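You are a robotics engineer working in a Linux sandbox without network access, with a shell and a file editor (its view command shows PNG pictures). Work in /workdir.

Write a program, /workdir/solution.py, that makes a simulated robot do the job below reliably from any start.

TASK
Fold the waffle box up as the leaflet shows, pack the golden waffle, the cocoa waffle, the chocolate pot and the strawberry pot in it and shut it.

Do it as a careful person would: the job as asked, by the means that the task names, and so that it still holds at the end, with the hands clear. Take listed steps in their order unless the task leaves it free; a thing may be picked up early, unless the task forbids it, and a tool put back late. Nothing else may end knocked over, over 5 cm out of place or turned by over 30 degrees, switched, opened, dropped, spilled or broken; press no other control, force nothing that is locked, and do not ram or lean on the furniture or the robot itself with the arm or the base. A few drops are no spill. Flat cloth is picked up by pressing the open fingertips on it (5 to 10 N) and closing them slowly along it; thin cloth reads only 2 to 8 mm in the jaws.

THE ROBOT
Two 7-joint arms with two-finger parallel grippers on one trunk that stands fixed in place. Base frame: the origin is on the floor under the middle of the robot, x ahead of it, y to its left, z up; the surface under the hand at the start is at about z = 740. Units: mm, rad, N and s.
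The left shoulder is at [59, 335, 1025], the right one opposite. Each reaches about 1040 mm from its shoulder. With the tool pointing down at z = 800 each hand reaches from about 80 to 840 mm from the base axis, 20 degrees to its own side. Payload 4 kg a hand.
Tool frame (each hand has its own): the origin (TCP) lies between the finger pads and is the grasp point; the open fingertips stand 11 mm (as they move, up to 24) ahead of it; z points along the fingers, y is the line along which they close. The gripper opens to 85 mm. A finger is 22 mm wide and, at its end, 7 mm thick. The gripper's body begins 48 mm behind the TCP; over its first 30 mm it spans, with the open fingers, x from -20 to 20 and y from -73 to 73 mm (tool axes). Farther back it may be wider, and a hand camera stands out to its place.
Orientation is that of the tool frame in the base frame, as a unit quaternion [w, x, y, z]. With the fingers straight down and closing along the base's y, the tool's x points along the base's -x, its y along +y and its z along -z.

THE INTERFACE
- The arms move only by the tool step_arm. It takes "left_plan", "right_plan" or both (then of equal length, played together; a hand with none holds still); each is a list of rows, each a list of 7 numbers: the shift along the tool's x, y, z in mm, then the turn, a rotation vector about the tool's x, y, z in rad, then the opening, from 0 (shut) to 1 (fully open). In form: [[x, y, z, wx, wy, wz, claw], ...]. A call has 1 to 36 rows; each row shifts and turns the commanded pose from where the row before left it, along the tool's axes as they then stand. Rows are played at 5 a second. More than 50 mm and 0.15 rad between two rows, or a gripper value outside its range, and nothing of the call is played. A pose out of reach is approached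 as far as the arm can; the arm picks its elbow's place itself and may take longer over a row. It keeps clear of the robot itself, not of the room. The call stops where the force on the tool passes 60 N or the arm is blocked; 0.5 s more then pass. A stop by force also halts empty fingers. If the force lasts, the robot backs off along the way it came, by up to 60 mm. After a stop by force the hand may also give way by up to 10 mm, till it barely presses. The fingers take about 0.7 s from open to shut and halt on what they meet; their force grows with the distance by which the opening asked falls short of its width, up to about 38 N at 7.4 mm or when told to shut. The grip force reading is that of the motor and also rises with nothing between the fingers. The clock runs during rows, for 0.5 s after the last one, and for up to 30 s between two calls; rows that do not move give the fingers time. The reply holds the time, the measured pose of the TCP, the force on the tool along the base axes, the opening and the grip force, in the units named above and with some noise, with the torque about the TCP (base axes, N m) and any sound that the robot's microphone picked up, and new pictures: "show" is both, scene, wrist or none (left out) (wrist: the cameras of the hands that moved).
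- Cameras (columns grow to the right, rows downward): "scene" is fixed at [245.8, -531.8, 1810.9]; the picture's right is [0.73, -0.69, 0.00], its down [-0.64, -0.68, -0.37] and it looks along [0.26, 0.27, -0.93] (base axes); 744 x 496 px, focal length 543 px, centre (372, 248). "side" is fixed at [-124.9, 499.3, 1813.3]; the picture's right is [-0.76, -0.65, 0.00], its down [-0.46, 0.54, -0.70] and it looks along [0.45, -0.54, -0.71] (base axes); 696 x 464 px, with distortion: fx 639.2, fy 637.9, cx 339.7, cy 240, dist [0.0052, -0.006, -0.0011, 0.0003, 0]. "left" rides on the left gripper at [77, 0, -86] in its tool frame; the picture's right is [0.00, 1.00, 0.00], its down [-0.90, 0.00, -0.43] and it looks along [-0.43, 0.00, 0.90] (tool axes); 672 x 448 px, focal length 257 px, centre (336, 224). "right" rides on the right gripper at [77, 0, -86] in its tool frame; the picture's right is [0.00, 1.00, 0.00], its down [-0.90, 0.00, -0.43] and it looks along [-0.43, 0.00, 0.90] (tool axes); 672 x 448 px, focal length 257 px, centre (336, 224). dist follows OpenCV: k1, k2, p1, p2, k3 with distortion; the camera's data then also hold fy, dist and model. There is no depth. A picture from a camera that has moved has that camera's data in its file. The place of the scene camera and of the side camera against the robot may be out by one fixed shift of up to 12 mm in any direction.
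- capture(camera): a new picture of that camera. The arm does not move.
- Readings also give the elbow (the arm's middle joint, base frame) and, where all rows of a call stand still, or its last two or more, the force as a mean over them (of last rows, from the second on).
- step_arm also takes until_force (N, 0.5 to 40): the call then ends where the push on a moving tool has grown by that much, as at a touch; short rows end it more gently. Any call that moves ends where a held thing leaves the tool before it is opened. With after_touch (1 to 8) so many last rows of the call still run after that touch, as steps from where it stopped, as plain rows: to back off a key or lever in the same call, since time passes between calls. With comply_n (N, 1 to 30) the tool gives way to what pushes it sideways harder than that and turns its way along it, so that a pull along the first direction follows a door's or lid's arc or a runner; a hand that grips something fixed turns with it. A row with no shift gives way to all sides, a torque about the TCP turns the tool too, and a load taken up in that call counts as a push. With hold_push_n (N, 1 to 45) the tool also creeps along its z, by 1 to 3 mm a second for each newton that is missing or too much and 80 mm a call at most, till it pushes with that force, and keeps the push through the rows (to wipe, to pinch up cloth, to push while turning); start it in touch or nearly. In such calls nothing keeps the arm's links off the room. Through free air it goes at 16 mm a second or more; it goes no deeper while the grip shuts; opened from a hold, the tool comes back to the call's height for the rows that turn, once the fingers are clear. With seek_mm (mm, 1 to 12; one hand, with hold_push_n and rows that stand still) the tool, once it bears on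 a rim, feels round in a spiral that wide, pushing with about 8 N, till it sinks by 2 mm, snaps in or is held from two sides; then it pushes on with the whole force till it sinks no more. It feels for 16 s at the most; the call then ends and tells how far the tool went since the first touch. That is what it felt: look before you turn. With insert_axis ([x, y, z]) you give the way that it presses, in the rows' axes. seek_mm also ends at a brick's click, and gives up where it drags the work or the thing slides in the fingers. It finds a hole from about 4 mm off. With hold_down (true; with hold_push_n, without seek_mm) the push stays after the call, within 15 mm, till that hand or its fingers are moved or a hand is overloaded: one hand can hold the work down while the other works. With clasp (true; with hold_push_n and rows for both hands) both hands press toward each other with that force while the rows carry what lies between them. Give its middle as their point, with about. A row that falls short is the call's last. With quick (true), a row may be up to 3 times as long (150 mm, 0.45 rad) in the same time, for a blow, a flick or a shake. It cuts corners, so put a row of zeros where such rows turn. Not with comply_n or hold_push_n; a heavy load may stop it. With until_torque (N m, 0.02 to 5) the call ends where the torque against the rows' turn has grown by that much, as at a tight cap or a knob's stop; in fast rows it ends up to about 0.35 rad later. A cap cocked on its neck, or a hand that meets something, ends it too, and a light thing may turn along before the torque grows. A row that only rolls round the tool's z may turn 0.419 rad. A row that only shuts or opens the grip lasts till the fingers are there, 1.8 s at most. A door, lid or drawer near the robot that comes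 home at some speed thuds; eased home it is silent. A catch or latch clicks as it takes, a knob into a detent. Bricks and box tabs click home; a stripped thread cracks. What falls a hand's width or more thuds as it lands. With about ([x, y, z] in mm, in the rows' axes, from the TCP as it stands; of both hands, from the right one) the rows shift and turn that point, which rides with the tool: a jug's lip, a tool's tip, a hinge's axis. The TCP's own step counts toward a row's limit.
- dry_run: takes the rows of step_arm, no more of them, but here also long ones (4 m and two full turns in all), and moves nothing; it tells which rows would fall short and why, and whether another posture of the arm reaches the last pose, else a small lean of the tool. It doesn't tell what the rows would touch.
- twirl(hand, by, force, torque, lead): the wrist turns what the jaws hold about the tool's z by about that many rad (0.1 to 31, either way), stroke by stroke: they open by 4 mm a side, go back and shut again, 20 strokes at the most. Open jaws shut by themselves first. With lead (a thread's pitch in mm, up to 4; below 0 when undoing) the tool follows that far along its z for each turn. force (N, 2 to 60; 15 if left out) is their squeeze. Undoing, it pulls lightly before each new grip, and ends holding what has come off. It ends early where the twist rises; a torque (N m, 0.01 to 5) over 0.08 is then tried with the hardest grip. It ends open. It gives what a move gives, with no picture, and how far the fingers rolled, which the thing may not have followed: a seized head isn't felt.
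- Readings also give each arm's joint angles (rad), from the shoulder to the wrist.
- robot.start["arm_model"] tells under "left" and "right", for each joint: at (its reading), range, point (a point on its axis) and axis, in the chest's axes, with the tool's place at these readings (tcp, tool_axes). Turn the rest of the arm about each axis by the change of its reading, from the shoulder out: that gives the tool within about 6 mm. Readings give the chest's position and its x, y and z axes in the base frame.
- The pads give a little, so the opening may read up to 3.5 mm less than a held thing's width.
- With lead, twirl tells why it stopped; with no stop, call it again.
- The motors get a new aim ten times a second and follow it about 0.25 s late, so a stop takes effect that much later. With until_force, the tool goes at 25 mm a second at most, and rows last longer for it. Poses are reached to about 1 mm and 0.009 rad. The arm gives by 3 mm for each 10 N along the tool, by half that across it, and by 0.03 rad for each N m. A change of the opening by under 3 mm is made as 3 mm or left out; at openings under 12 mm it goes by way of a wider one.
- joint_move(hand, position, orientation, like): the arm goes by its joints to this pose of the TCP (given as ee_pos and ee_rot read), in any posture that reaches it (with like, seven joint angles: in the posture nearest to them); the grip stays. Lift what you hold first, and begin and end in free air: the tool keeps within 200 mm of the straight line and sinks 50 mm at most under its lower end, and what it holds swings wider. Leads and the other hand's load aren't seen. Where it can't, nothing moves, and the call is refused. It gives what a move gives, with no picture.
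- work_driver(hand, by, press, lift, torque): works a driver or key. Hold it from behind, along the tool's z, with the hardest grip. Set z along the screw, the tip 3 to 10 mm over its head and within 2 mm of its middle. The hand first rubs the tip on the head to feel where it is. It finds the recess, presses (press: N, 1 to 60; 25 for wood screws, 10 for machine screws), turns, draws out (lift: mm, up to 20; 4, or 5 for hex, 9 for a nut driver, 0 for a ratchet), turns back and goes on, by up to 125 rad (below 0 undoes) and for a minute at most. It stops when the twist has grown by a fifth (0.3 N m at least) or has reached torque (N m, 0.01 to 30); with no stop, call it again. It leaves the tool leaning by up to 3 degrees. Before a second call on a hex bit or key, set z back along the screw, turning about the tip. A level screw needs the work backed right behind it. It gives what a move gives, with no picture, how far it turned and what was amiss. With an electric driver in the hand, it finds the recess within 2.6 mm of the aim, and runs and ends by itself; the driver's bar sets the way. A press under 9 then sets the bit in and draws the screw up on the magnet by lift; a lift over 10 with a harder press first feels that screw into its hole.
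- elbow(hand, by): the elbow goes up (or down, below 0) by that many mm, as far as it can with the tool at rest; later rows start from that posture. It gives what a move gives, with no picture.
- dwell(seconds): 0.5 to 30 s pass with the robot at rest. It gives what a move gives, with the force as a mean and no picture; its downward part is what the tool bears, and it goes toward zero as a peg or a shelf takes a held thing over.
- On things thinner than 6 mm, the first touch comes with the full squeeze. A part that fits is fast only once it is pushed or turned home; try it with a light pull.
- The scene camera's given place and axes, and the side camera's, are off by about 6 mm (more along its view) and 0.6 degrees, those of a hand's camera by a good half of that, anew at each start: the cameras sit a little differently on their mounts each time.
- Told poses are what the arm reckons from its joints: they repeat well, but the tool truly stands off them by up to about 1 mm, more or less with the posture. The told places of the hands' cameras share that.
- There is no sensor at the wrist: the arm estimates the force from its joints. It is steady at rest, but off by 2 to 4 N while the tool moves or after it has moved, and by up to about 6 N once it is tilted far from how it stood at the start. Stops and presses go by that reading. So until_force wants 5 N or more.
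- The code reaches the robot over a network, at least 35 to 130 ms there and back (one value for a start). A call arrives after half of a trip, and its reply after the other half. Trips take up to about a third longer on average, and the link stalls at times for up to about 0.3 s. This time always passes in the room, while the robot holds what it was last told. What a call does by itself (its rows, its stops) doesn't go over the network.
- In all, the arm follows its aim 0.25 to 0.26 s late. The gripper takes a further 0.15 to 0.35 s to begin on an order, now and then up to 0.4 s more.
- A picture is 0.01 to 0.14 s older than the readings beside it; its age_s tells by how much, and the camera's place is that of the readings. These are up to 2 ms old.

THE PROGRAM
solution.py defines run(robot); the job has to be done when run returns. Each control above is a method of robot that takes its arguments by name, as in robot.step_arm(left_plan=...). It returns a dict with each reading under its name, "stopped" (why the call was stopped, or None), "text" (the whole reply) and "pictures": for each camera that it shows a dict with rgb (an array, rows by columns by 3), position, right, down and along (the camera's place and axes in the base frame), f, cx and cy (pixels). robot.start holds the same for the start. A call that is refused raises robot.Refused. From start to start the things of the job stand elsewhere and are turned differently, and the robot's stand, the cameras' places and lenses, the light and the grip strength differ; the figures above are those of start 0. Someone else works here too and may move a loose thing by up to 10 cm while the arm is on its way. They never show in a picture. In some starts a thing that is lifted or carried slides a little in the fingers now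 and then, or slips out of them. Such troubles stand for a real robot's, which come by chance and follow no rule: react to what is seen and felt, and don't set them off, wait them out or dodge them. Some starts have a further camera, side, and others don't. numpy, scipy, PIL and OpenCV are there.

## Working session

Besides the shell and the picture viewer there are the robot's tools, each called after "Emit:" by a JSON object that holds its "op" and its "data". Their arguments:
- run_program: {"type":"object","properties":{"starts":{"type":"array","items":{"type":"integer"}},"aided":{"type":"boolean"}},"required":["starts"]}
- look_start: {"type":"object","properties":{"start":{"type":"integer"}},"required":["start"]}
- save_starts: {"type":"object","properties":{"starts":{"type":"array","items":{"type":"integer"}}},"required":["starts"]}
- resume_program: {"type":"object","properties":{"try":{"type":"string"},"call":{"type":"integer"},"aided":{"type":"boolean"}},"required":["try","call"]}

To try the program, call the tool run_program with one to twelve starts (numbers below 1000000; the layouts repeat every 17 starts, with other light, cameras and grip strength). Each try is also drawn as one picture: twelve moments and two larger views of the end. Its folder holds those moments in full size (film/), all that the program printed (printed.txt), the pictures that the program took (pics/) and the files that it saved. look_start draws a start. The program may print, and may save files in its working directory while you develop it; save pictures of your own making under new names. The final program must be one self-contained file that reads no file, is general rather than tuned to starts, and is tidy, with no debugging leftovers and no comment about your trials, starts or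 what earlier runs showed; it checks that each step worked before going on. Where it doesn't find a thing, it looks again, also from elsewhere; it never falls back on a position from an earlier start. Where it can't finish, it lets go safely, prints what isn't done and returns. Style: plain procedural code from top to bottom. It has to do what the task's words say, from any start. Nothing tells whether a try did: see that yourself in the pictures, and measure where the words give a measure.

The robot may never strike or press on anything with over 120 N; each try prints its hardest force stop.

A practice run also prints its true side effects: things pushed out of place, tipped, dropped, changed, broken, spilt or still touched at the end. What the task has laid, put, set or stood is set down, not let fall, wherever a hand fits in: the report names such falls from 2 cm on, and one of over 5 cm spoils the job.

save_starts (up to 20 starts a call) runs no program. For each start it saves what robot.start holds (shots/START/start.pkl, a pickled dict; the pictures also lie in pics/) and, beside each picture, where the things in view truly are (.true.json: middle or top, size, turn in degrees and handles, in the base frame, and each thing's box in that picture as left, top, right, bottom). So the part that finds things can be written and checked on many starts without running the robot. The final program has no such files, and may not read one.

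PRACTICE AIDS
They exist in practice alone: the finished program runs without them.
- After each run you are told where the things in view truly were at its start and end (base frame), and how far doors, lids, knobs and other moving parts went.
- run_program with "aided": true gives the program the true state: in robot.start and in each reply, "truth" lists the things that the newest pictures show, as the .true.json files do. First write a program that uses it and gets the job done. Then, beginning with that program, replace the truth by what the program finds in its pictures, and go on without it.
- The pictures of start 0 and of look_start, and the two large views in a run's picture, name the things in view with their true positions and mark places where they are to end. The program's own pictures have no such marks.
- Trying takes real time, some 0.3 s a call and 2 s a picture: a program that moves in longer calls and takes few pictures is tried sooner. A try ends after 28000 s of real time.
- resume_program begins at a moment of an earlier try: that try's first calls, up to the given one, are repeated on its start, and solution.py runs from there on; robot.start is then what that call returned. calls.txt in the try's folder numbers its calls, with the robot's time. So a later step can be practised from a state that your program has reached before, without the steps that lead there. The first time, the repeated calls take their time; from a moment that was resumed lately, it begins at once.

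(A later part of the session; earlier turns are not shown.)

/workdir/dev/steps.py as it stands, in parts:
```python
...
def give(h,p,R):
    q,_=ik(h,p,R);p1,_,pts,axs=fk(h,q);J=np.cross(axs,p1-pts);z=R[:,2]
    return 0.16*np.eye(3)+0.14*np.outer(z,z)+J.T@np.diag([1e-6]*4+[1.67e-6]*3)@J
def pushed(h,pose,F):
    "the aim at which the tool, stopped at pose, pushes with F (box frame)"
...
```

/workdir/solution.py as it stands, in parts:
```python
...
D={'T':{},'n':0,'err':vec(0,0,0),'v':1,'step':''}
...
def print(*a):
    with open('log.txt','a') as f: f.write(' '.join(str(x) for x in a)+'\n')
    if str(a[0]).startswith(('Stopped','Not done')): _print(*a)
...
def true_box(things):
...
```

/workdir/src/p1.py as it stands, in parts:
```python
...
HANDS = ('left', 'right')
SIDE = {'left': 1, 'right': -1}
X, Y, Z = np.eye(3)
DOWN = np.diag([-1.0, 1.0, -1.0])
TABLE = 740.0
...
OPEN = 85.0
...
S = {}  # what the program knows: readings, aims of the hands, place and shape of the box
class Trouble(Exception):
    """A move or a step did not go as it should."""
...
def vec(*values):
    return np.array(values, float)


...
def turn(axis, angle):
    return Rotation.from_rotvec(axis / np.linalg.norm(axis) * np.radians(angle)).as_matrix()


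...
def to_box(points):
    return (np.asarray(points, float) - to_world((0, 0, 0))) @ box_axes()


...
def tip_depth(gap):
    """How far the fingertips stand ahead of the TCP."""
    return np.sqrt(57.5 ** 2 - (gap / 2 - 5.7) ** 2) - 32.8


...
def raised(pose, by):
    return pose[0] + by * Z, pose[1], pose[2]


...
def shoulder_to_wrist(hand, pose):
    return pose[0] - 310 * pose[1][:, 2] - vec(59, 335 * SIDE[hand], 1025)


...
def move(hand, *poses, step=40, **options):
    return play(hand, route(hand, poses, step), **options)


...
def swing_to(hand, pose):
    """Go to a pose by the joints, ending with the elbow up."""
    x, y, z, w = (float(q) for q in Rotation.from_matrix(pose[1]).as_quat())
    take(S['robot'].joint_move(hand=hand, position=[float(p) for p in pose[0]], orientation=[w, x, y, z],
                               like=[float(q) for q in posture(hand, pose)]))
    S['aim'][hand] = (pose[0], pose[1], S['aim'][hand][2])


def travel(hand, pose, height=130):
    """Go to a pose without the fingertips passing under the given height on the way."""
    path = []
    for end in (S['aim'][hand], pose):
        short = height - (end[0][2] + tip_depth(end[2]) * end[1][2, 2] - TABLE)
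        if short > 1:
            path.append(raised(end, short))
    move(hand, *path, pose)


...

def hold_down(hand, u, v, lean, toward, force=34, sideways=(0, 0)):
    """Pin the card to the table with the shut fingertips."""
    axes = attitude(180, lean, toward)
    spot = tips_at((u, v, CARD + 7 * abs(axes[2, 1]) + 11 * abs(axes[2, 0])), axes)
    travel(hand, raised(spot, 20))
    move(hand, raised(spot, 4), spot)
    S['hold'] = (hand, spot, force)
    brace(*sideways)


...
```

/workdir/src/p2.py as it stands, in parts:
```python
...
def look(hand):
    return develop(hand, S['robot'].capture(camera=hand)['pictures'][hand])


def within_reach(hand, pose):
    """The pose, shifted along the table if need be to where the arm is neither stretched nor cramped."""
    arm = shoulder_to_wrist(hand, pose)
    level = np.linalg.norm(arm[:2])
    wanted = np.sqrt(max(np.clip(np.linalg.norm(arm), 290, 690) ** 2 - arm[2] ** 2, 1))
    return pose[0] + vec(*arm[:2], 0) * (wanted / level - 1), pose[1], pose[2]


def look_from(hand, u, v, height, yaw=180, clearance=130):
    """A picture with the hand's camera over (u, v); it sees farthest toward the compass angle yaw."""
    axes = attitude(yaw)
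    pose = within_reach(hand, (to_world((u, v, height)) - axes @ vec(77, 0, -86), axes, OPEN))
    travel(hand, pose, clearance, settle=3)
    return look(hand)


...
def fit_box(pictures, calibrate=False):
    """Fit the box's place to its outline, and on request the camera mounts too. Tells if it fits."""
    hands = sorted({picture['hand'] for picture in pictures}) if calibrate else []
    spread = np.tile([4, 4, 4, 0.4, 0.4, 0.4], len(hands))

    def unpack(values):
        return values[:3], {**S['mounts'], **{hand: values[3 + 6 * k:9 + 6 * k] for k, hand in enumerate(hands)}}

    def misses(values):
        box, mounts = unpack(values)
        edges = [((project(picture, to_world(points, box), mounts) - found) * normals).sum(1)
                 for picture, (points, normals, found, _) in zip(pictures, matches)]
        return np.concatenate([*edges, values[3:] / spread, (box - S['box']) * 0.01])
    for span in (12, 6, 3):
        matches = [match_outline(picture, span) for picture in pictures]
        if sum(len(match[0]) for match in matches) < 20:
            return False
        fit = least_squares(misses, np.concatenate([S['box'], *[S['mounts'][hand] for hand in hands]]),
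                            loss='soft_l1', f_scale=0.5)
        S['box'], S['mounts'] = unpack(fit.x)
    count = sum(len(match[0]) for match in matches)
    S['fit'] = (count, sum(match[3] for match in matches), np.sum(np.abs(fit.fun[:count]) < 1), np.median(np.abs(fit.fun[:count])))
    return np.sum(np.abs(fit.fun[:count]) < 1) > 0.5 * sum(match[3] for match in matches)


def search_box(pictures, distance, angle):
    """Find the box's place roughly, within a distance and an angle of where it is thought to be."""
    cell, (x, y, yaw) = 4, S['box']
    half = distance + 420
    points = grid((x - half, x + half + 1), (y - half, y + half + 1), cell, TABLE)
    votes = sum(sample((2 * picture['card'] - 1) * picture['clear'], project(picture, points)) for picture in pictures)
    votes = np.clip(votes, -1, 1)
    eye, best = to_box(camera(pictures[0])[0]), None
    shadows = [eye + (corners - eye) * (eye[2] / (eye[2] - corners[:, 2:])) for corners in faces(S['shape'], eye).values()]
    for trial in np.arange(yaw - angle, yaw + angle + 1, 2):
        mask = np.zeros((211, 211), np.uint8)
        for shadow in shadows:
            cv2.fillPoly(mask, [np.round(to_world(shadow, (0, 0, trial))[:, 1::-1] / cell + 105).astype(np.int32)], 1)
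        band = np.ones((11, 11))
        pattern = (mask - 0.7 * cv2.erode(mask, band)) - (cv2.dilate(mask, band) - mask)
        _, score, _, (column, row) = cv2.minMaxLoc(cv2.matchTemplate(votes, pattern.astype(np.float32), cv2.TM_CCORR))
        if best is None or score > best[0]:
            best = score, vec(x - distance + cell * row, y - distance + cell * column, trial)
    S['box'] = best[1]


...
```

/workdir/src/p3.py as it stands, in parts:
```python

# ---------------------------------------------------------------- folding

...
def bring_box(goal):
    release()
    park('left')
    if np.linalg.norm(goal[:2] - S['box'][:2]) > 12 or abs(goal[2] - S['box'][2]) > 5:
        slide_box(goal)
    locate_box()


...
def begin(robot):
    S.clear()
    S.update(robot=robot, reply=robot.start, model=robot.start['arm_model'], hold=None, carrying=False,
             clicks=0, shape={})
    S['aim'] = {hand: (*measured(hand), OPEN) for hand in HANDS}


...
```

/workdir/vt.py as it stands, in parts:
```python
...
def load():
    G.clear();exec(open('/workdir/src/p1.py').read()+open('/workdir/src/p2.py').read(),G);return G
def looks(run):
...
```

```bash
cd /workdir && cp -r src src_057
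python3 - <<'E'
import re
p=open('src/p1.py').read()
old=p[p.index('def travel('):p.index('def hold_down(')]
new='''def travel(hand, pose, height=130, settle=0):
    """Go to a pose without the fingertips passing under the given height on the way."""
    path = []
    for end in (S['aim'][hand], pose):
        short = height - (end[0][2] + tip_depth(end[2]) * end[1][2, 2] - TABLE)
        if short > 1:
            path.append(raised(end, short))
    move(hand, *path, *[pose] * (1 + settle))


def within_reach(hand, pose):
    """The pose, shifted along the table if need be to where the arm is neither stretched nor cramped."""
    arm = shoulder_to_wrist(hand, pose)
    wanted = np.sqrt(max(np.clip(np.linalg.norm(arm), 290, 690) ** 2 - arm[2] ** 2, 250 ** 2))
    return pose[0] + vec(*arm[:2], 0) * (wanted / np.linalg.norm(arm[:2]) - 1), pose[1], pose[2]


def park(hand, height=130):
    x, y, _ = S['box']
    place = vec(min(x, 440), y + 330 * SIDE[hand], TABLE + 270)
    travel(hand, within_reach(hand, (place, turn(Z, 180) @ DOWN, OPEN)), height)


'''
p=p.replace(old,new)
p=p.replace("SIDE = {'left': 1, 'right': -1}\n","SIDE = {'left': 1, 'right': -1}\nOTHER = {'left': 'right', 'right': 'left'}\n")
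open('src/p1.py','w').write(p)
p=open('src/p2.py').read()
old=p[p.index('def within_reach('):p.index('def look_from(')]
p=p.replace(old,'')
p=p.replace('''    S['fit'] = (count, sum(match[3] for match in matches), np.sum(np.abs(fit.fun[:count]) < 1), np.median(np.abs(fit.fun[:count])))
    return np.sum(np.abs(fit.fun[:count]) < 1) > 0.5 * sum(match[3] for match in matches)
''','''    return np.sum(np.abs(fit.fun[:count]) < 1.5) / sum(match[3] for match in matches)
''').replace("            return False\n","            return 0\n").replace('''"""Fit the box's place to its outline, and on request the camera mounts too. Tells if it fits."""''','''"""Fit the box's place, and on request the camera mounts; gives the share of the outline that fits."""''')
p=p.replace("    S['box'] = best[1]\n","    return best[1]\n").replace('"""Find the box\'s place roughly, within','"""The box\'s rough place, within')
p+='''

def track_box(pictures, distance=112, angle=24):
    """Update the box's place from the pictures, also if it was moved; tells whether they show it."""
    known, fits = S['box'], []
    for guess in (known, search_box(pictures, distance, angle)):
        S['box'] = guess
        fits.append((fit_box(pictures), S['box']))
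    share, box = max(fits, key=lambda fit: fit[0])
    S['box'] = box if share > 0.45 else known
    return share > 0.45


def survey():
    """Find the blank, and learn from several views of it how the cameras sit; gives the pictures."""
    for hand in HANDS:
        swing_to(hand, (vec(430, 240 * SIDE[hand], TABLE + 300), turn(Z, 180) @ DOWN, OPEN))
    for v, yaw in ((0, 180), (-150, 110), (100, 250)):
        if track_box([look_from('right', -80, v, 400, yaw)], 200, 44):
            break
    else:
        raise Trouble('the blank is not to be seen')
    park('left')
    pictures = [look_from('right', *view) for view in ((0, 40, 330, 260), (-70, -120, 400, 180), (0, -280, 330, 100))]
    park('right')
    pictures += [look_from('left', *view) for view in ((0, 40, 330, 110), (-70, 140, 400, 180), (0, 220, 330, 260))]
    if not track_box(pictures) or fit_box(pictures, calibrate=True) < 0.5:
        raise Trouble('the views of the blank do not agree')
    return pictures
'''
open('src/p2.py','w').write(p)
p=open('src/p3.py').read()
p=p.replace("clicks=0, shape={})","clicks=0, shape={}, wood={}, mounts={hand: np.zeros(6) for hand in HANDS}, box=vec(450, -200, 0))")
open('src/p3.py','w').write(p)
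E
cat > x1.py <<'E'

def find_blank():
    survey()
    print('mounts',S['mounts'],'box',S['box'],'true',true_box(list(D['T'].values())))
    x,y,_=S['box']
    D['step']='food'
    look_from('left',*to_box((420,y+340,0))[:2],330,180-S['box'][2])
    for name in ('golden waffle','cocoa waffle','chocolate pot','strawberry pot'):
        t=D['T'][name];yaw=(t['yaw']+270)%180+90 if 'waffle' in name else 135
        yaw=(t['yaw']+180)%180+90 if 'waffle' in name else 135
        pose=(vec(*t['centre'][:2],TABLE+85),turn(Z,yaw)@DOWN,OPEN)
        travel('left',pose,70,3);look('left')
    move('left',raised(pose,150))
E
grep -n "find_blank" src/p3.py; cat > /tmp/stub.py <<'E'
E
sed -i "s/^# ---------------------------------------------------------------- folding/def find_blank():\n    survey()\n\n\n# ---------------------------------------------------------------- folding/" src/p3.py
./b v -o "{'to':0}" -x x1.py && tail -30 solution.py
```

```text
295:STEPS = (('finding the blank', find_blank),
    if RESUME:
        st=pickle.loads(base64.b64decode(RESUME));S.update(st['S']);D.update(st['D']);D['from']=st['tag']
    D.update(OPT)
if True:
    _b=_begin
    def _begin(robot):
        if RESUME: robot.start.setdefault('arm_model',None)
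        _b(robot)
_run=run
def run(robot):
    t=time.time()
    try: _run(robot)
    except Exception: print('CRASH',traceback.format_exc());_print('CRASH')
    print('== end call',D['n'],'t',S['reply']['time'],'real',round(time.time()-t))
OPT={}

def find_blank():
    survey()
    print('mounts',S['mounts'],'box',S['box'],'true',true_box(list(D['T'].values())))
    x,y,_=S['box']
    D['step']='food'
    look_from('left',*to_box((420,y+340,0))[:2],330,180-S['box'][2])
    for name in ('golden waffle','cocoa waffle','chocolate pot','strawberry pot'):
        t=D['T'][name];yaw=(t['yaw']+270)%180+90 if 'waffle' in name else 135
        yaw=(t['yaw']+180)%180+90 if 'waffle' in name else 135
        pose=(vec(*t['centre'][:2],TABLE+85),turn(Z,yaw)@DOWN,OPEN)
        travel('left',pose,70,3);look('left')
    move('left',raised(pose,150))

OPT={'to':0}
```

```bash
cd /workdir && sed -i "/yaw=(t\['yaw'\]+180)%180+90/d; s/yaw=(t\['yaw'\]+270)%180+90/yaw=(t['yaw']+180)%180/" x1.py && ./b v -o "{'to':0}" -x x1.py && tail -8 solution.py
```

```text
    look_from('left',*to_box((420,y+340,0))[:2],330,180-S['box'][2])
    for name in ('golden waffle','cocoa waffle','chocolate pot','strawberry pot'):
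        t=D['T'][name];yaw=(t['yaw']+180)%180 if 'waffle' in name else 135
        pose=(vec(*t['centre'][:2],TABLE+85),turn(Z,yaw)@DOWN,OPEN)
        travel('left',pose,70,3);look('left')
    move('left',raised(pose,150))

OPT={'to':0}
```

Emit:
{"op": "run_program", "data": {"starts": [102,104,107,108,111,112,117,118], "aided": true}}

```text
start 102: the program ran to its end; ended at 62 s after 29 calls; force stops 0; side effects: none; picture: runs/058_start102/film.png
truly, at the start (base frame, mm): waffle box middle [505.0, -321.0, 741.0], turned -176.0 degrees; golden waffle middle [567.0, 50.0, 754.0], turned -96.0 degrees; waffle box inside top [505.0, -322.0, 742.0], turned -176.0 degrees; cocoa waffle middle [481.0, 67.0, 754.0], turned -105.0 degrees; chocolate pot middle [405.0, 125.0, 755.0], turned -101.0 degrees; strawberry pot middle [389.0, 42.0, 755.0], turned -101.0 degrees; order tray middle [483.0, 66.0, 746.0], turned -101.0 degrees; waffle box right side middle [390.0, -330.0, 741.0], turned to -0.0 degrees (shut 90.0, open 0.0); waffle box front wall middle [496.0, -202.0, 741.0], turned to -0.0 degrees (shut 90.0, open 0.0); waffle box right front ear middle [381.0, -211.0, 741.0], turned to -0.0 degrees (shut 90.0, open 0.0); waffle box wall top middle [493.0, -173.0, 741.0], turned to -0.0 degrees (shut 90.0, open 0.0); waffle box inner wall middle [491.0, -144.0, 741.0], turned to -0.0 degrees (shut 90.0, open 0.0); waffle box back wall middle [514.0, -440.0, 741.0], turned to -0.0 degrees (shut 90.0, open 0.0); waffle box left side middle [620.0, -312.0, 741.0], turned to -0.0 degrees (shut 90.0, open 0.0); waffle box right back ear middle [399.0, -448.0, 741.0], turned to 0.0 degrees (shut 90.0, open 0.0); waffle box left front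 ear middle [610.0, -193.0, 741.0], turned to -0.0 degrees (shut 90.0, open 0.0)
truly, at the end (base frame, mm): waffle box middle [505.0, -321.0, 741.0], turned -176.0 degrees; golden waffle middle [567.0, 50.0, 754.0], turned -96.0 degrees; waffle box inside top [505.0, -322.0, 742.0], turned -176.0 degrees; cocoa waffle middle [481.0, 67.0, 754.0], turned -105.0 degrees; chocolate pot middle [405.0, 125.0, 755.0], turned -101.0 degrees; strawberry pot middle [389.0, 42.0, 755.0], turned -101.0 degrees; order tray middle [483.0, 66.0, 746.0], turned -101.0 degrees; waffle box right lid wing middle [417.0, -567.0, 741.0], turned to 0.0 degrees (shut 90.0, open 0.0); waffle box lid flap middle [532.0, -666.0, 741.0], turned to 0.0 degrees (shut 90.0, open 0.0); waffle box lid middle [523.0, -555.0, 741.0], turned to 0.0 degrees (shut 90.0, open 0.0); waffle box inner wall middle [491.0, -144.0, 741.0], turned to -0.0 degrees (shut 90.0, open 0.0); waffle box wall top middle [493.0, -173.0, 741.0], turned to -0.0 degrees (shut 90.0, open 0.0); waffle box right back ear middle [399.0, -448.0, 741.0], turned to 0.0 degrees (shut 90.0, open 0.0); waffle box left lid wing middle [630.0, -550.0, 741.0], turned to 0.0 degrees (shut 90.0, open 0.0); waffle box right front ear middle [381.0, -211.0, 741.0], turned to -0.0 degrees (shut 90.0, open 0.0); waffle box back wall middle [514.0, -440.0, 741.0], turned to -0.0 degrees (shut 90.0, open 0.0)
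truly, parts that move: waffle box right side turns from 90 (shut) to 0 (open) degrees: -0 at the start, -0 to -0 on the way, -0 at the end; waffle box front wall turns from 90 (shut) to 0 (open) degrees: -0 at the start, -0 to -0 on the way, -0 at the end; waffle box right front ear turns from 90 (shut) to 0 (open) degrees: -0 at the start, -0 to -0 on the way, -0 at the end; waffle box wall top turns from 90 (shut) to 0 (open) degrees: -0 at the start, -0 to -0 on the way, -0 at the end; waffle box inner wall turns from 90 (shut) to 0 (open) degrees: -0 at the start, -0 to -0 on the way, -0 at the end; waffle box back wall turns from 90 (shut) to 0 (open) degrees: -0 at the start, -0 to -0 on the way, -0 at the end; waffle box left side turns from 90 (shut) to 0 (open) degrees: -0 at the start, -0 to -0 on the way, -0 at the end; waffle box right back ear turns from 90 (shut) to 0 (open) degrees: 0 at the start, 0 to 0 on the way, 0 at the end

start 104: the program ran to its end; ended at 45 s after 18 calls; force stops 0; side effects: none; picture: runs/058_start104/film.png
truly, at the start (base frame, mm): waffle box middle [492.0, -183.0, 741.0], turned 151.0 degrees; golden waffle middle [622.0, 131.0, 754.0], turned -89.0 degrees; waffle box inside top [492.0, -184.0, 742.0], turned 151.0 degrees; cocoa waffle middle [535.0, 136.0, 754.0], turned -98.0 degrees; chocolate pot middle [452.0, 184.0, 755.0], turned -94.0 degrees; strawberry pot middle [447.0, 100.0, 755.0], turned -94.0 degrees; waffle box left side middle [594.0, -239.0, 741.0], turned to -0.0 degrees (shut 90.0, open 0.0); waffle box front wall middle [549.0, -79.0, 741.0], turned to -0.0 degrees (shut 90.0, open 0.0); waffle box back wall middle [435.0, -288.0, 741.0], turned to -0.0 degrees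 (shut 90.0, open 0.0); waffle box right side middle [391.0, -128.0, 741.0], turned to -0.0 degrees (shut 90.0, open 0.0); waffle box wall top middle [563.0, -53.0, 741.0], turned to 0.0 degrees (shut 90.0, open 0.0); waffle box left front ear middle [651.0, -134.0, 741.0], turned to -0.0 degrees (shut 90.0, open 0.0); waffle box left back ear middle [537.0, -343.0, 741.0], turned to 0.0 degrees (shut 90.0, open 0.0); waffle box inner wall middle [577.0, -27.0, 741.0], turned to 0.0 degrees (shut 90.0, open 0.0); order tray middle [537.0, 136.0, 746.0], turned -94.0 degrees; waffle box right front ear middle [448.0, -24.0, 741.0], turned to -0.0 degrees (shut 90.0, open 0.0)
truly, at the end (base frame, mm): waffle box middle [492.0, -183.0, 741.0], turned 151.0 degrees; golden waffle middle [622.0, 131.0, 754.0], turned -89.0 degrees; waffle box inside top [492.0, -184.0, 742.0], turned 151.0 degrees; cocoa waffle middle [535.0, 136.0, 754.0], turned -98.0 degrees; chocolate pot middle [452.0, 184.0, 755.0], turned -94.0 degrees; strawberry pot middle [447.0, 100.0, 755.0], turned -94.0 degrees; waffle box wall top middle [563.0, -53.0, 741.0], turned to 0.0 degrees (shut 90.0, open 0.0); waffle box front wall middle [549.0, -79.0, 741.0], turned to -0.0 degrees (shut 90.0, open 0.0); waffle box inner wall middle [577.0, -27.0, 741.0], turned to 0.0 degrees (shut 90.0, open 0.0); waffle box right front ear middle [448.0, -24.0, 741.0], turned to -0.0 degrees (shut 90.0, open 0.0); waffle box left front ear middle [651.0, -134.0, 741.0], turned to -0.0 degrees (shut 90.0, open 0.0); waffle box left lid wing middle [472.0, -444.0, 741.0], turned to 0.0 degrees (shut 90.0, open 0.0); waffle box lid flap middle [327.0, -487.0, 741.0], turned to 0.0 degrees (shut 90.0, open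 0.0); waffle box right side middle [391.0, -128.0, 741.0], turned to -0.0 degrees (shut 90.0, open 0.0); waffle box lid middle [380.0, -390.0, 741.0], turned to 0.0 degrees (shut 90.0, open 0.0); order tray middle [537.0, 136.0, 746.0], turned -94.0 degrees
truly, parts that move: waffle box left side turns from 90 (shut) to 0 (open) degrees: -0 at the start, -0 to -0 on the way, -0 at the end; waffle box front wall turns from 90 (shut) to 0 (open) degrees: -0 at the start, -0 to -0 on the way, -0 at the end; waffle box back wall turns from 90 (shut) to 0 (open) degrees: -0 at the start, -0 to -0 on the way, -0 at the end; waffle box right side turns from 90 (shut) to 0 (open) degrees: -0 at the start, -0 to -0 on the way, -0 at the end; waffle box wall top turns from 90 (shut) to 0 (open) degrees: 0 at the start, 0 to 0 on the way, 0 at the end; waffle box left front ear turns from 90 (shut) to 0 (open) degrees: -0 at the start, -0 to -0 on the way, -0 at the end; waffle box left back ear turns from 90 (shut) to 0 (open) degrees: 0 at the start, 0 to 0 on the way, 0 at the end; waffle box inner wall turns from 90 (shut) to 0 (open) degrees: 0 at the start, 0 to 0 on the way, 0 at the end
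Stopped: the views of the blank do not agree. Not done: finding the blank, folding the sides up, folding the back ears in, folding the front ears in, folding the front wall, creasing the flap and the wings, raising the back wall and the lid, packing the waffles and pots, shutting the lid.

start 107: the program ran to its end; ended at 61 s after 29 calls; force stops 0; side effects: none; picture: runs/058_start107/film.png
truly, at the start (base frame, mm): waffle box middle [410.0, -227.0, 741.0], turned 172.0 degrees; golden waffle middle [526.0, 143.0, 754.0], turned -91.0 degrees; waffle box inside top [410.0, -228.0, 742.0], turned 172.0 degrees; cocoa waffle middle [438.0, 152.0, 754.0], turned -100.0 degrees; chocolate pot middle [358.0, 202.0, 755.0], turned -96.0 degrees; strawberry pot middle [349.0, 119.0, 755.0], turned -96.0 degrees; waffle box left front ear middle [541.0, -125.0, 741.0], turned to -0.0 degrees (shut 90.0, open 0.0); waffle box left side middle [525.0, -243.0, 741.0], turned to -0.0 degrees (shut 90.0, open 0.0); waffle box front wall middle [427.0, -109.0, 741.0], turned to -0.0 degrees (shut 90.0, open 0.0); waffle box wall top middle [431.0, -80.0, 741.0], turned to -0.0 degrees (shut 90.0, open 0.0); waffle box inner wall middle [435.0, -51.0, 741.0], turned to -0.0 degrees (shut 90.0, open 0.0); order tray middle [441.0, 152.0, 746.0], turned -96.0 degrees; waffle box left back ear middle [508.0, -361.0, 741.0], turned to 0.0 degrees (shut 90.0, open 0.0); waffle box right front ear middle [313.0, -93.0, 741.0], turned to -0.0 degrees (shut 90.0, open 0.0); waffle box back wall middle [394.0, -345.0, 741.0], turned to -0.0 degrees (shut 90.0, open 0.0); waffle box right side middle [296.0, -211.0, 741.0], turned to -0.0 degrees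 (shut 90.0, open 0.0)
truly, at the end (base frame, mm): waffle box middle [410.0, -227.0, 741.0], turned 172.0 degrees; golden waffle middle [526.0, 143.0, 754.0], turned -91.0 degrees; waffle box inside top [410.0, -228.0, 742.0], turned 172.0 degrees; cocoa waffle middle [438.0, 152.0, 754.0], turned -100.0 degrees; chocolate pot middle [358.0, 202.0, 755.0], turned -96.0 degrees; strawberry pot middle [349.0, 119.0, 755.0], turned -96.0 degrees; order tray middle [441.0, 152.0, 746.0], turned -96.0 degrees; waffle box lid flap middle [362.0, -570.0, 741.0], turned to 0.0 degrees (shut 90.0, open 0.0); waffle box lid middle [377.0, -459.0, 741.0], turned to 0.0 degrees (shut 90.0, open 0.0); waffle box left lid wing middle [482.0, -478.0, 741.0], turned to 0.0 degrees (shut 90.0, open 0.0); waffle box inner wall middle [435.0, -51.0, 741.0], turned to -0.0 degrees (shut 90.0, open 0.0); waffle box wall top middle [431.0, -80.0, 741.0], turned to -0.0 degrees (shut 90.0, open 0.0); waffle box right front ear middle [313.0, -93.0, 741.0], turned to -0.0 degrees (shut 90.0, open 0.0); waffle box right lid wing middle [271.0, -448.0, 741.0], turned to 0.0 degrees (shut 90.0, open 0.0); waffle box leaflet middle [690.0, -512.0, 873.0], turned -82.0 degrees; waffle box front wall middle [427.0, -109.0, 741.0], turned to -0.0 degrees (shut 90.0, open 0.0)
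truly, parts that move: waffle box left front ear turns from 90 (shut) to 0 (open) degrees: -0 at the start, -0 to -0 on the way, -0 at the end; waffle box left side turns from 90 (shut) to 0 (open) degrees: -0 at the start, -0 to -0 on the way, -0 at the end; waffle box front wall turns from 90 (shut) to 0 (open) degrees: -0 at the start, -0 to -0 on the way, -0 at the end; waffle box wall top turns from 90 (shut) to 0 (open) degrees: -0 at the start, -0 to -0 on the way, -0 at the end; waffle box inner wall turns from 90 (shut) to 0 (open) degrees: -0 at the start, -0 to -0 on the way, -0 at the end; waffle box left back ear turns from 90 (shut) to 0 (open) degrees: 0 at the start, 0 to 0 on the way, 0 at the end; waffle box right front ear turns from 90 (shut) to 0 (open) degrees: -0 at the start, -0 to -0 on the way, -0 at the end; waffle box back wall turns from 90 (shut) to 0 (open) degrees: -0 at the start, -0 to -0 on the way, -0 at the end

start 108: the program ran to its end; ended at 44 s after 18 calls; force stops 0; side effects: none; picture: runs/058_start108/film.png
truly, at the start (base frame, mm): waffle box middle [413.0, -226.0, 741.0], turned 160.0 degrees; golden waffle middle [513.0, 168.0, 754.0], turned -77.0 degrees; waffle box inside top [412.0, -227.0, 742.0], turned 160.0 degrees; cocoa waffle middle [426.0, 156.0, 754.0], turned -86.0 degrees; chocolate pot middle [336.0, 186.0, 755.0], turned -82.0 degrees; strawberry pot middle [348.0, 102.0, 755.0], turned -82.0 degrees; waffle box left side middle [522.0, -265.0, 741.0], turned to -0.0 degrees (shut 90.0, open 0.0); waffle box left front ear middle [561.0, -153.0, 741.0], turned to -0.0 degrees (shut 90.0, open 0.0); waffle box front wall middle [453.0, -114.0, 741.0], turned to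 -0.0 degrees (shut 90.0, open 0.0); waffle box wall top middle [463.0, -86.0, 741.0], turned to -0.0 degrees (shut 90.0, open 0.0); waffle box inner wall middle [473.0, -59.0, 741.0], turned to 0.0 degrees (shut 90.0, open 0.0); order tray middle [429.0, 156.0, 746.0], turned -82.0 degrees; waffle box left back ear middle [481.0, -376.0, 741.0], turned to 0.0 degrees (shut 90.0, open 0.0); waffle box back wall middle [372.0, -338.0, 741.0], turned to -0.0 degrees (shut 90.0, open 0.0); waffle box right side middle [304.0, -187.0, 741.0], turned to -0.0 degrees (shut 90.0, open 0.0); waffle box right front ear middle [345.0, -75.0, 741.0], turned to -0.0 degrees (shut 90.0, open 0.0)
truly, at the end (base frame, mm): waffle box middle [413.0, -226.0, 741.0], turned 160.0 degrees; golden waffle middle [513.0, 168.0, 754.0], turned -77.0 degrees; waffle box inside top [412.0, -227.0, 742.0], turned 160.0 degrees; cocoa waffle middle [426.0, 156.0, 754.0], turned -86.0 degrees; chocolate pot middle [336.0, 186.0, 755.0], turned -82.0 degrees; strawberry pot middle [348.0, 102.0, 755.0], turned -82.0 degrees; waffle box wall top middle [463.0, -86.0, 741.0], turned to -0.0 degrees (shut 90.0, open 0.0); waffle box front wall middle [453.0, -114.0, 741.0], turned to -0.0 degrees (shut 90.0, open 0.0); waffle box inner wall middle [473.0, -59.0, 741.0], turned to 0.0 degrees (shut 90.0, open 0.0); waffle box right front ear middle [345.0, -75.0, 741.0], turned to -0.0 degrees (shut 90.0, open 0.0); waffle box left front ear middle [561.0, -153.0, 741.0], turned to -0.0 degrees (shut 90.0, open 0.0); waffle box left lid wing middle [432.0, -486.0, 741.0], turned to 0.0 degrees (shut 90.0, open 0.0); waffle box lid flap middle [296.0, -551.0, 741.0], turned to 0.0 degrees (shut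 90.0, open 0.0); waffle box right side middle [304.0, -187.0, 741.0], turned to -0.0 degrees (shut 90.0, open 0.0); waffle box lid middle [333.0, -447.0, 741.0], turned to 0.0 degrees (shut 90.0, open 0.0); waffle box left side middle [522.0, -265.0, 741.0], turned to -0.0 degrees (shut 90.0, open 0.0)
truly, parts that move: waffle box left side turns from 90 (shut) to 0 (open) degrees: -0 at the start, -0 to -0 on the way, -0 at the end; waffle box left front ear turns from 90 (shut) to 0 (open) degrees: -0 at the start, -0 to -0 on the way, -0 at the end; waffle box front wall turns from 90 (shut) to 0 (open) degrees: -0 at the start, -0 to -0 on the way, -0 at the end; waffle box wall top turns from 90 (shut) to 0 (open) degrees: -0 at the start, -0 to -0 on the way, -0 at the end; waffle box inner wall turns from 90 (shut) to 0 (open) degrees: 0 at the start, 0 to 0 on the way, 0 at the end; waffle box left back ear turns from 90 (shut) to 0 (open) degrees: 0 at the start, 0 to 0 on the way, 0 at the end; waffle box back wall turns from 90 (shut) to 0 (open) degrees: -0 at the start, -0 to -0 on the way, -0 at the end; waffle box right side turns from 90 (shut) to 0 (open) degrees: -0 at the start, -0 to -0 on the way, -0 at the end
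Stopped: the views of the blank do not agree. Not done: finding the blank, folding the sides up, folding the back ears in, folding the front ears in, folding the front wall, creasing the flap and the wings, raising the back wall and the lid, packing the waffles and pots, shutting the lid.

start 111: the program ran to its end; ended at 56 s after 29 calls; force stops 0; side effects: none; picture: runs/058_start111/film.png
truly, at the start (base frame, mm): waffle box middle [365.0, -75.0, 741.0], turned -178.0 degrees; golden waffle middle [532.0, 246.0, 754.0], turned -87.0 degrees; waffle box inside top [365.0, -76.0, 742.0], turned -178.0 degrees; cocoa waffle middle [444.0, 249.0, 754.0], turned -96.0 degrees; chocolate pot middle [361.0, 294.0, 755.0], turned -92.0 degrees; strawberry pot middle [358.0, 210.0, 755.0], turned -92.0 degrees; waffle box front wall middle [361.0, 45.0, 741.0], turned to -0.0 degrees (shut 90.0, open 0.0); waffle box wall top middle [360.0, 74.0, 741.0], turned to -0.0 degrees (shut 90.0, open 0.0); waffle box left side middle [480.0, -71.0, 741.0], turned to -0.0 degrees (shut 90.0, open 0.0); waffle box left front ear middle [476.0, 48.0, 741.0], turned to -0.0 degrees (shut 90.0, open 0.0); waffle box inner wall middle [359.0, 103.0, 741.0], turned to 0.0 degrees (shut 90.0, open 0.0); waffle box right side middle [249.0, -79.0, 741.0], turned to -0.0 degrees (shut 90.0, open 0.0); waffle box right front ear middle [246.0, 40.0, 741.0], turned to -0.0 degrees (shut 90.0, open 0.0); order tray middle [447.0, 249.0, 746.0], turned -92.0 degrees; waffle box back wall middle [369.0, -194.0, 741.0], turned to -0.0 degrees (shut 90.0, open 0.0); waffle box left back ear middle [484.0, -189.0, 741.0], turned to 0.0 degrees (shut 90.0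, open 0.0)
truly, at the end (base frame, mm): waffle box middle [365.0, -75.0, 741.0], turned -178.0 degrees; golden waffle middle [532.0, 246.0, 754.0], turned -87.0 degrees; waffle box inside top [365.0, -76.0, 742.0], turned -178.0 degrees; cocoa waffle middle [444.0, 249.0, 754.0], turned -96.0 degrees; chocolate pot middle [361.0, 294.0, 755.0], turned -92.0 degrees; strawberry pot middle [358.0, 210.0, 755.0], turned -92.0 degrees; order tray middle [447.0, 249.0, 746.0], turned -92.0 degrees; waffle box inner wall middle [359.0, 103.0, 741.0], turned to 0.0 degrees (shut 90.0, open 0.0); waffle box lid flap middle [377.0, -421.0, 741.0], turned to 0.0 degrees (shut 90.0, open 0.0); waffle box wall top middle [360.0, 74.0, 741.0], turned to -0.0 degrees (shut 90.0, open 0.0); waffle box lid middle [373.0, -309.0, 741.0], turned to 0.0 degrees (shut 90.0, open 0.0); waffle box front wall middle [361.0, 45.0, 741.0], turned to -0.0 degrees (shut 90.0, open 0.0); waffle box right lid wing middle [266.0, -317.0, 741.0], turned to 0.0 degrees (shut 90.0, open 0.0); waffle box left lid wing middle [479.0, -310.0, 741.0], turned to 0.0 degrees (shut 90.0, open 0.0); waffle box left front ear middle [476.0, 48.0, 741.0], turned to -0.0 degrees (shut 90.0, open 0.0); waffle box right front ear middle [246.0, 40.0, 741.0], turned to -0.0 degrees (shut 90.0, open 0.0)
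truly, parts that move: waffle box front wall turns from 90 (shut) to 0 (open) degrees: -0 at the start, -0 to -0 on the way, -0 at the end; waffle box wall top turns from 90 (shut) to 0 (open) degrees: -0 at the start, -0 to -0 on the way, -0 at the end; waffle box left side turns from 90 (shut) to 0 (open) degrees: -0 at the start, -0 to -0 on the way, -0 at the end; waffle box left front ear turns from 90 (shut) to 0 (open) degrees: -0 at the start, -0 to -0 on the way, -0 at the end; waffle box inner wall turns from 90 (shut) to 0 (open) degrees: 0 at the start, 0 to 0 on the way, 0 at the end; waffle box right side turns from 90 (shut) to 0 (open) degrees: -0 at the start, -0 to -0 on the way, -0 at the end; waffle box right front ear turns from 90 (shut) to 0 (open) degrees: -0 at the start, -0 to -0 on the way, -0 at the end; waffle box back wall turns from 90 (shut) to 0 (open) degrees: -0 at the start, -0 to -0 on the way, -0 at the end

start 112: the program ran to its end; ended at 44 s after 18 calls; force stops 0; side effects: none; picture: runs/058_start112/film.png
truly, at the start (base frame, mm): waffle box middle [480.0, -144.0, 741.0], turned 156.0 degrees; golden waffle middle [580.0, 197.0, 754.0], turned -96.0 degrees; waffle box inside top [480.0, -145.0, 742.0], turned 156.0 degrees; cocoa waffle middle [493.0, 213.0, 754.0], turned -105.0 degrees; chocolate pot middle [418.0, 270.0, 755.0], turned -101.0 degrees; strawberry pot middle [402.0, 188.0, 755.0], turned -101.0 degrees; waffle box front wall middle [529.0, -35.0, 741.0], turned to -0.0 degrees (shut 90.0, open 0.0); waffle box left side middle [586.0, -191.0, 741.0], turned to -0.0 degrees (shut 90.0, open 0.0); waffle box wall top middle [541.0, -8.0, 741.0], turned to -0.0 degrees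 (shut 90.0, open 0.0); waffle box left front ear middle [634.0, -82.0, 741.0], turned to -0.0 degrees (shut 90.0, open 0.0); waffle box inner wall middle [552.0, 19.0, 741.0], turned to -0.0 degrees (shut 90.0, open 0.0); waffle box right side middle [375.0, -97.0, 741.0], turned to -0.0 degrees (shut 90.0, open 0.0); waffle box right front ear middle [423.0, 12.0, 741.0], turned to -0.0 degrees (shut 90.0, open 0.0); waffle box back wall middle [432.0, -253.0, 741.0], turned to -0.0 degrees (shut 90.0, open 0.0); waffle box left back ear middle [538.0, -299.0, 741.0], turned to 0.0 degrees (shut 90.0, open 0.0); waffle box right back ear middle [327.0, -205.0, 741.0], turned to 0.0 degrees (shut 90.0, open 0.0)
truly, at the end (base frame, mm): waffle box middle [480.0, -144.0, 741.0], turned 156.0 degrees; golden waffle middle [580.0, 197.0, 754.0], turned -96.0 degrees; waffle box inside top [480.0, -145.0, 742.0], turned 156.0 degrees; cocoa waffle middle [493.0, 213.0, 754.0], turned -105.0 degrees; chocolate pot middle [418.0, 270.0, 755.0], turned -101.0 degrees; strawberry pot middle [402.0, 188.0, 755.0], turned -101.0 degrees; waffle box wall top middle [541.0, -8.0, 741.0], turned to -0.0 degrees (shut 90.0, open 0.0); waffle box front wall middle [529.0, -35.0, 741.0], turned to -0.0 degrees (shut 90.0, open 0.0); waffle box inner wall middle [552.0, 19.0, 741.0], turned to -0.0 degrees (shut 90.0, open 0.0); waffle box right front ear middle [423.0, 12.0, 741.0], turned to -0.0 degrees (shut 90.0, open 0.0); waffle box left front ear middle [634.0, -82.0, 741.0], turned to -0.0 degrees (shut 90.0, open 0.0); waffle box left lid wing middle [481.0, -405.0, 741.0], turned to 0.0 degrees (shut 90.0, open 0.0); waffle box lid flap middle [340.0, -460.0, 741.0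], turned to 0.0 degrees (shut 90.0, open 0.0); waffle box right side middle [375.0, -97.0, 741.0], turned to -0.0 degrees (shut 90.0, open 0.0); waffle box lid middle [385.0, -358.0, 741.0], turned to 0.0 degrees (shut 90.0, open 0.0); waffle box left side middle [586.0, -191.0, 741.0], turned to -0.0 degrees (shut 90.0, open 0.0)
truly, parts that move: waffle box front wall turns from 90 (shut) to 0 (open) degrees: -0 at the start, -0 to -0 on the way, -0 at the end; waffle box left side turns from 90 (shut) to 0 (open) degrees: -0 at the start, -0 to -0 on the way, -0 at the end; waffle box wall top turns from 90 (shut) to 0 (open) degrees: -0 at the start, -0 to -0 on the way, -0 at the end; waffle box left front ear turns from 90 (shut) to 0 (open) degrees: -0 at the start, -0 to -0 on the way, -0 at the end; waffle box inner wall turns from 90 (shut) to 0 (open) degrees: -0 at the start, -0 to -0 on the way, -0 at the end; waffle box right side turns from 90 (shut) to 0 (open) degrees: -0 at the start, -0 to -0 on the way, -0 at the end; waffle box right front ear turns from 90 (shut) to 0 (open) degrees: -0 at the start, -0 to -0 on the way, -0 at the end; waffle box back wall turns from 90 (shut) to 0 (open) degrees: -0 at the start, -0 to -0 on the way, -0 at the end
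Stopped: the views of the blank do not agree. Not done: finding the blank, folding the sides up, folding the back ears in, folding the front ears in, folding the front wall, creasing the flap and the wings, raising the back wall and the lid, packing the waffles and pots, shutting the lid.

start 117: the program ran to its end; ended at 62 s after 29 calls; force stops 0; side effects: none; picture: runs/058_start117/film.png
truly, at the start (base frame, mm): waffle box middle [480.0, -211.0, 741.0], turned 171.0 degrees; golden waffle middle [567.0, 90.0, 754.0], turned -97.0 degrees; waffle box inside top [480.0, -212.0, 742.0], turned 171.0 degrees; cocoa waffle middle [481.0, 107.0, 754.0], turned -106.0 degrees; chocolate pot middle [406.0, 166.0, 755.0], turned -102.0 degrees; strawberry pot middle [389.0, 83.0, 755.0], turned -102.0 degrees; waffle box back wall middle [461.0, -329.0, 741.0], turned to -0.0 degrees (shut 90.0, open 0.0); waffle box left side middle [594.0, -229.0, 741.0], turned to -0.0 degrees (shut 90.0, open 0.0); order tray middle [484.0, 107.0, 746.0], turned -102.0 degrees; waffle box right side middle [366.0, -193.0, 741.0], turned to -0.0 degrees (shut 90.0, open 0.0); waffle box left back ear middle [575.0, -346.0, 741.0], turned to 0.0 degrees (shut 90.0, open 0.0); waffle box right back ear middle [348.0, -310.0, 741.0], turned to 0.0 degrees (shut 90.0, open 0.0); waffle box front wall middle [499.0, -93.0, 741.0], turned to -0.0 degrees (shut 90.0, open 0.0); waffle box wall top middle [504.0, -64.0, 741.0], turned to -0.0 degrees (shut 90.0, open 0.0); waffle box left front ear middle [613.0, -112.0, 741.0], turned to -0.0 degrees (shut 90.0, open 0.0); waffle box lid middle [443.0, -443.0, 741.0], turned to 0.0 degrees (shut 90.0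, open 0.0)
truly, at the end (base frame, mm): waffle box middle [480.0, -211.0, 741.0], turned 171.0 degrees; golden waffle middle [567.0, 90.0, 754.0], turned -97.0 degrees; waffle box inside top [480.0, -212.0, 742.0], turned 171.0 degrees; cocoa waffle middle [481.0, 107.0, 754.0], turned -106.0 degrees; chocolate pot middle [406.0, 166.0, 755.0], turned -102.0 degrees; strawberry pot middle [389.0, 83.0, 755.0], turned -102.0 degrees; order tray middle [484.0, 107.0, 746.0], turned -102.0 degrees; waffle box lid flap middle [426.0, -553.0, 741.0], turned to 0.0 degrees (shut 90.0, open 0.0); waffle box right front ear middle [385.0, -75.0, 741.0], turned to -0.0 degrees (shut 90.0, open 0.0); waffle box lid middle [443.0, -443.0, 741.0], turned to 0.0 degrees (shut 90.0, open 0.0); waffle box inner wall middle [508.0, -36.0, 741.0], turned to -0.0 degrees (shut 90.0, open 0.0); waffle box left lid wing middle [548.0, -463.0, 741.0], turned to 0.0 degrees (shut 90.0, open 0.0); waffle box wall top middle [504.0, -64.0, 741.0], turned to -0.0 degrees (shut 90.0, open 0.0); waffle box right lid wing middle [337.0, -430.0, 741.0], turned to 0.0 degrees (shut 90.0, open 0.0); waffle box front wall middle [499.0, -93.0, 741.0], turned to -0.0 degrees (shut 90.0, open 0.0); waffle box back wall middle [461.0, -329.0, 741.0], turned to -0.0 degrees (shut 90.0, open 0.0)
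truly, parts that move: waffle box back wall turns from 90 (shut) to 0 (open) degrees: -0 at the start, -0 to -0 on the way, -0 at the end; waffle box left side turns from 90 (shut) to 0 (open) degrees: -0 at the start, -0 to -0 on the way, -0 at the end; waffle box right side turns from 90 (shut) to 0 (open) degrees: -0 at the start, -0 to -0 on the way, -0 at the end; waffle box left back ear turns from 90 (shut) to 0 (open) degrees: 0 at the start, 0 to 0 on the way, 0 at the end; waffle box right back ear turns from 90 (shut) to 0 (open) degrees: 0 at the start, 0 to 0 on the way, 0 at the end; waffle box front wall turns from 90 (shut) to 0 (open) degrees: -0 at the start, -0 to -0 on the way, -0 at the end; waffle box wall top turns from 90 (shut) to 0 (open) degrees: -0 at the start, -0 to -0 on the way, -0 at the end; waffle box left front ear turns from 90 (shut) to 0 (open) degrees: -0 at the start, -0 to -0 on the way, -0 at the end

start 118: the program ran to its end; ended at 60 s after 29 calls; force stops 0; side effects: none; picture: runs/058_start118/film.png
truly, at the start (base frame, mm): waffle box middle [499.0, -205.0, 741.0], turned -163.0 degrees; golden waffle middle [574.0, 170.0, 754.0], turned -85.0 degrees; waffle box inside top [500.0, -206.0, 742.0], turned -163.0 degrees; cocoa waffle middle [486.0, 170.0, 754.0], turned -94.0 degrees; chocolate pot middle [401.0, 213.0, 755.0], turned -90.0 degrees; strawberry pot middle [400.0, 129.0, 755.0], turned -90.0 degrees; waffle box front wall middle [464.0, -91.0, 741.0], turned to -0.0 degrees (shut 90.0, open 0.0); waffle box wall top middle [455.0, -63.0, 741.0], turned to -0.0 degrees (shut 90.0, open 0.0); order tray middle [489.0, 170.0, 746.0], turned -90.0 degrees; waffle box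 inner wall middle [446.0, -36.0, 741.0], turned to -0.0 degrees (shut 90.0, open 0.0); waffle box right front ear middle [354.0, -126.0, 741.0], turned to -0.0 degrees (shut 90.0, open 0.0); waffle box left front ear middle [574.0, -57.0, 741.0], turned to -0.0 degrees (shut 90.0, open 0.0); waffle box right side middle [389.0, -240.0, 741.0], turned to -0.0 degrees (shut 90.0, open 0.0); waffle box left side middle [610.0, -170.0, 741.0], turned to -0.0 degrees (shut 90.0, open 0.0); waffle box back wall middle [535.0, -319.0, 741.0], turned to -0.0 degrees (shut 90.0, open 0.0); waffle box right back ear middle [425.0, -353.0, 741.0], turned to 0.0 degrees (shut 90.0, open 0.0)
truly, at the end (base frame, mm): waffle box middle [499.0, -205.0, 741.0], turned -163.0 degrees; golden waffle middle [574.0, 170.0, 754.0], turned -85.0 degrees; waffle box inside top [500.0, -206.0, 742.0], turned -163.0 degrees; cocoa waffle middle [486.0, 170.0, 754.0], turned -94.0 degrees; chocolate pot middle [401.0, 213.0, 755.0], turned -90.0 degrees; strawberry pot middle [400.0, 129.0, 755.0], turned -90.0 degrees; order tray middle [489.0, 170.0, 746.0], turned -90.0 degrees; waffle box right lid wing middle [469.0, -465.0, 741.0], turned to 0.0 degrees (shut 90.0, open 0.0); waffle box inner wall middle [446.0, -36.0, 741.0], turned to -0.0 degrees (shut 90.0, open 0.0); waffle box wall top middle [455.0, -63.0, 741.0], turned to -0.0 degrees (shut 90.0, open 0.0); waffle box lid flap middle [603.0, -535.0, 741.0], turned to 0.0 degrees (shut 90.0, open 0.0); waffle box lid middle [570.0, -429.0, 741.0], turned to 0.0 degrees (shut 90.0, open 0.0); waffle box right back ear middle [425.0, -353.0, 741.0], turned to 0.0 degrees (shut 90.0, open 0.0); waffle box front wall middle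 [464.0, -91.0, 741.0], turned to -0.0 degrees (shut 90.0, open 0.0); waffle box left front ear middle [574.0, -57.0, 741.0], turned to -0.0 degrees (shut 90.0, open 0.0); waffle box right front ear middle [354.0, -126.0, 741.0], turned to -0.0 degrees (shut 90.0, open 0.0)
truly, parts that move: waffle box front wall turns from 90 (shut) to 0 (open) degrees: -0 at the start, -0 to -0 on the way, -0 at the end; waffle box wall top turns from 90 (shut) to 0 (open) degrees: -0 at the start, -0 to -0 on the way, -0 at the end; waffle box inner wall turns from 90 (shut) to 0 (open) degrees: -0 at the start, -0 to -0 on the way, -0 at the end; waffle box right front ear turns from 90 (shut) to 0 (open) degrees: -0 at the start, -0 to -0 on the way, -0 at the end; waffle box left front ear turns from 90 (shut) to 0 (open) degrees: -0 at the start, -0 to -0 on the way, -0 at the end; waffle box right side turns from 90 (shut) to 0 (open) degrees: -0 at the start, -0 to -0 on the way, -0 at the end; waffle box left side turns from 90 (shut) to 0 (open) degrees: -0 at the start, -0 to -0 on the way, -0 at the end; waffle box back wall turns from 90 (shut) to 0 (open) degrees: -0 at the start, -0 to -0 on the way, -0 at the end
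```

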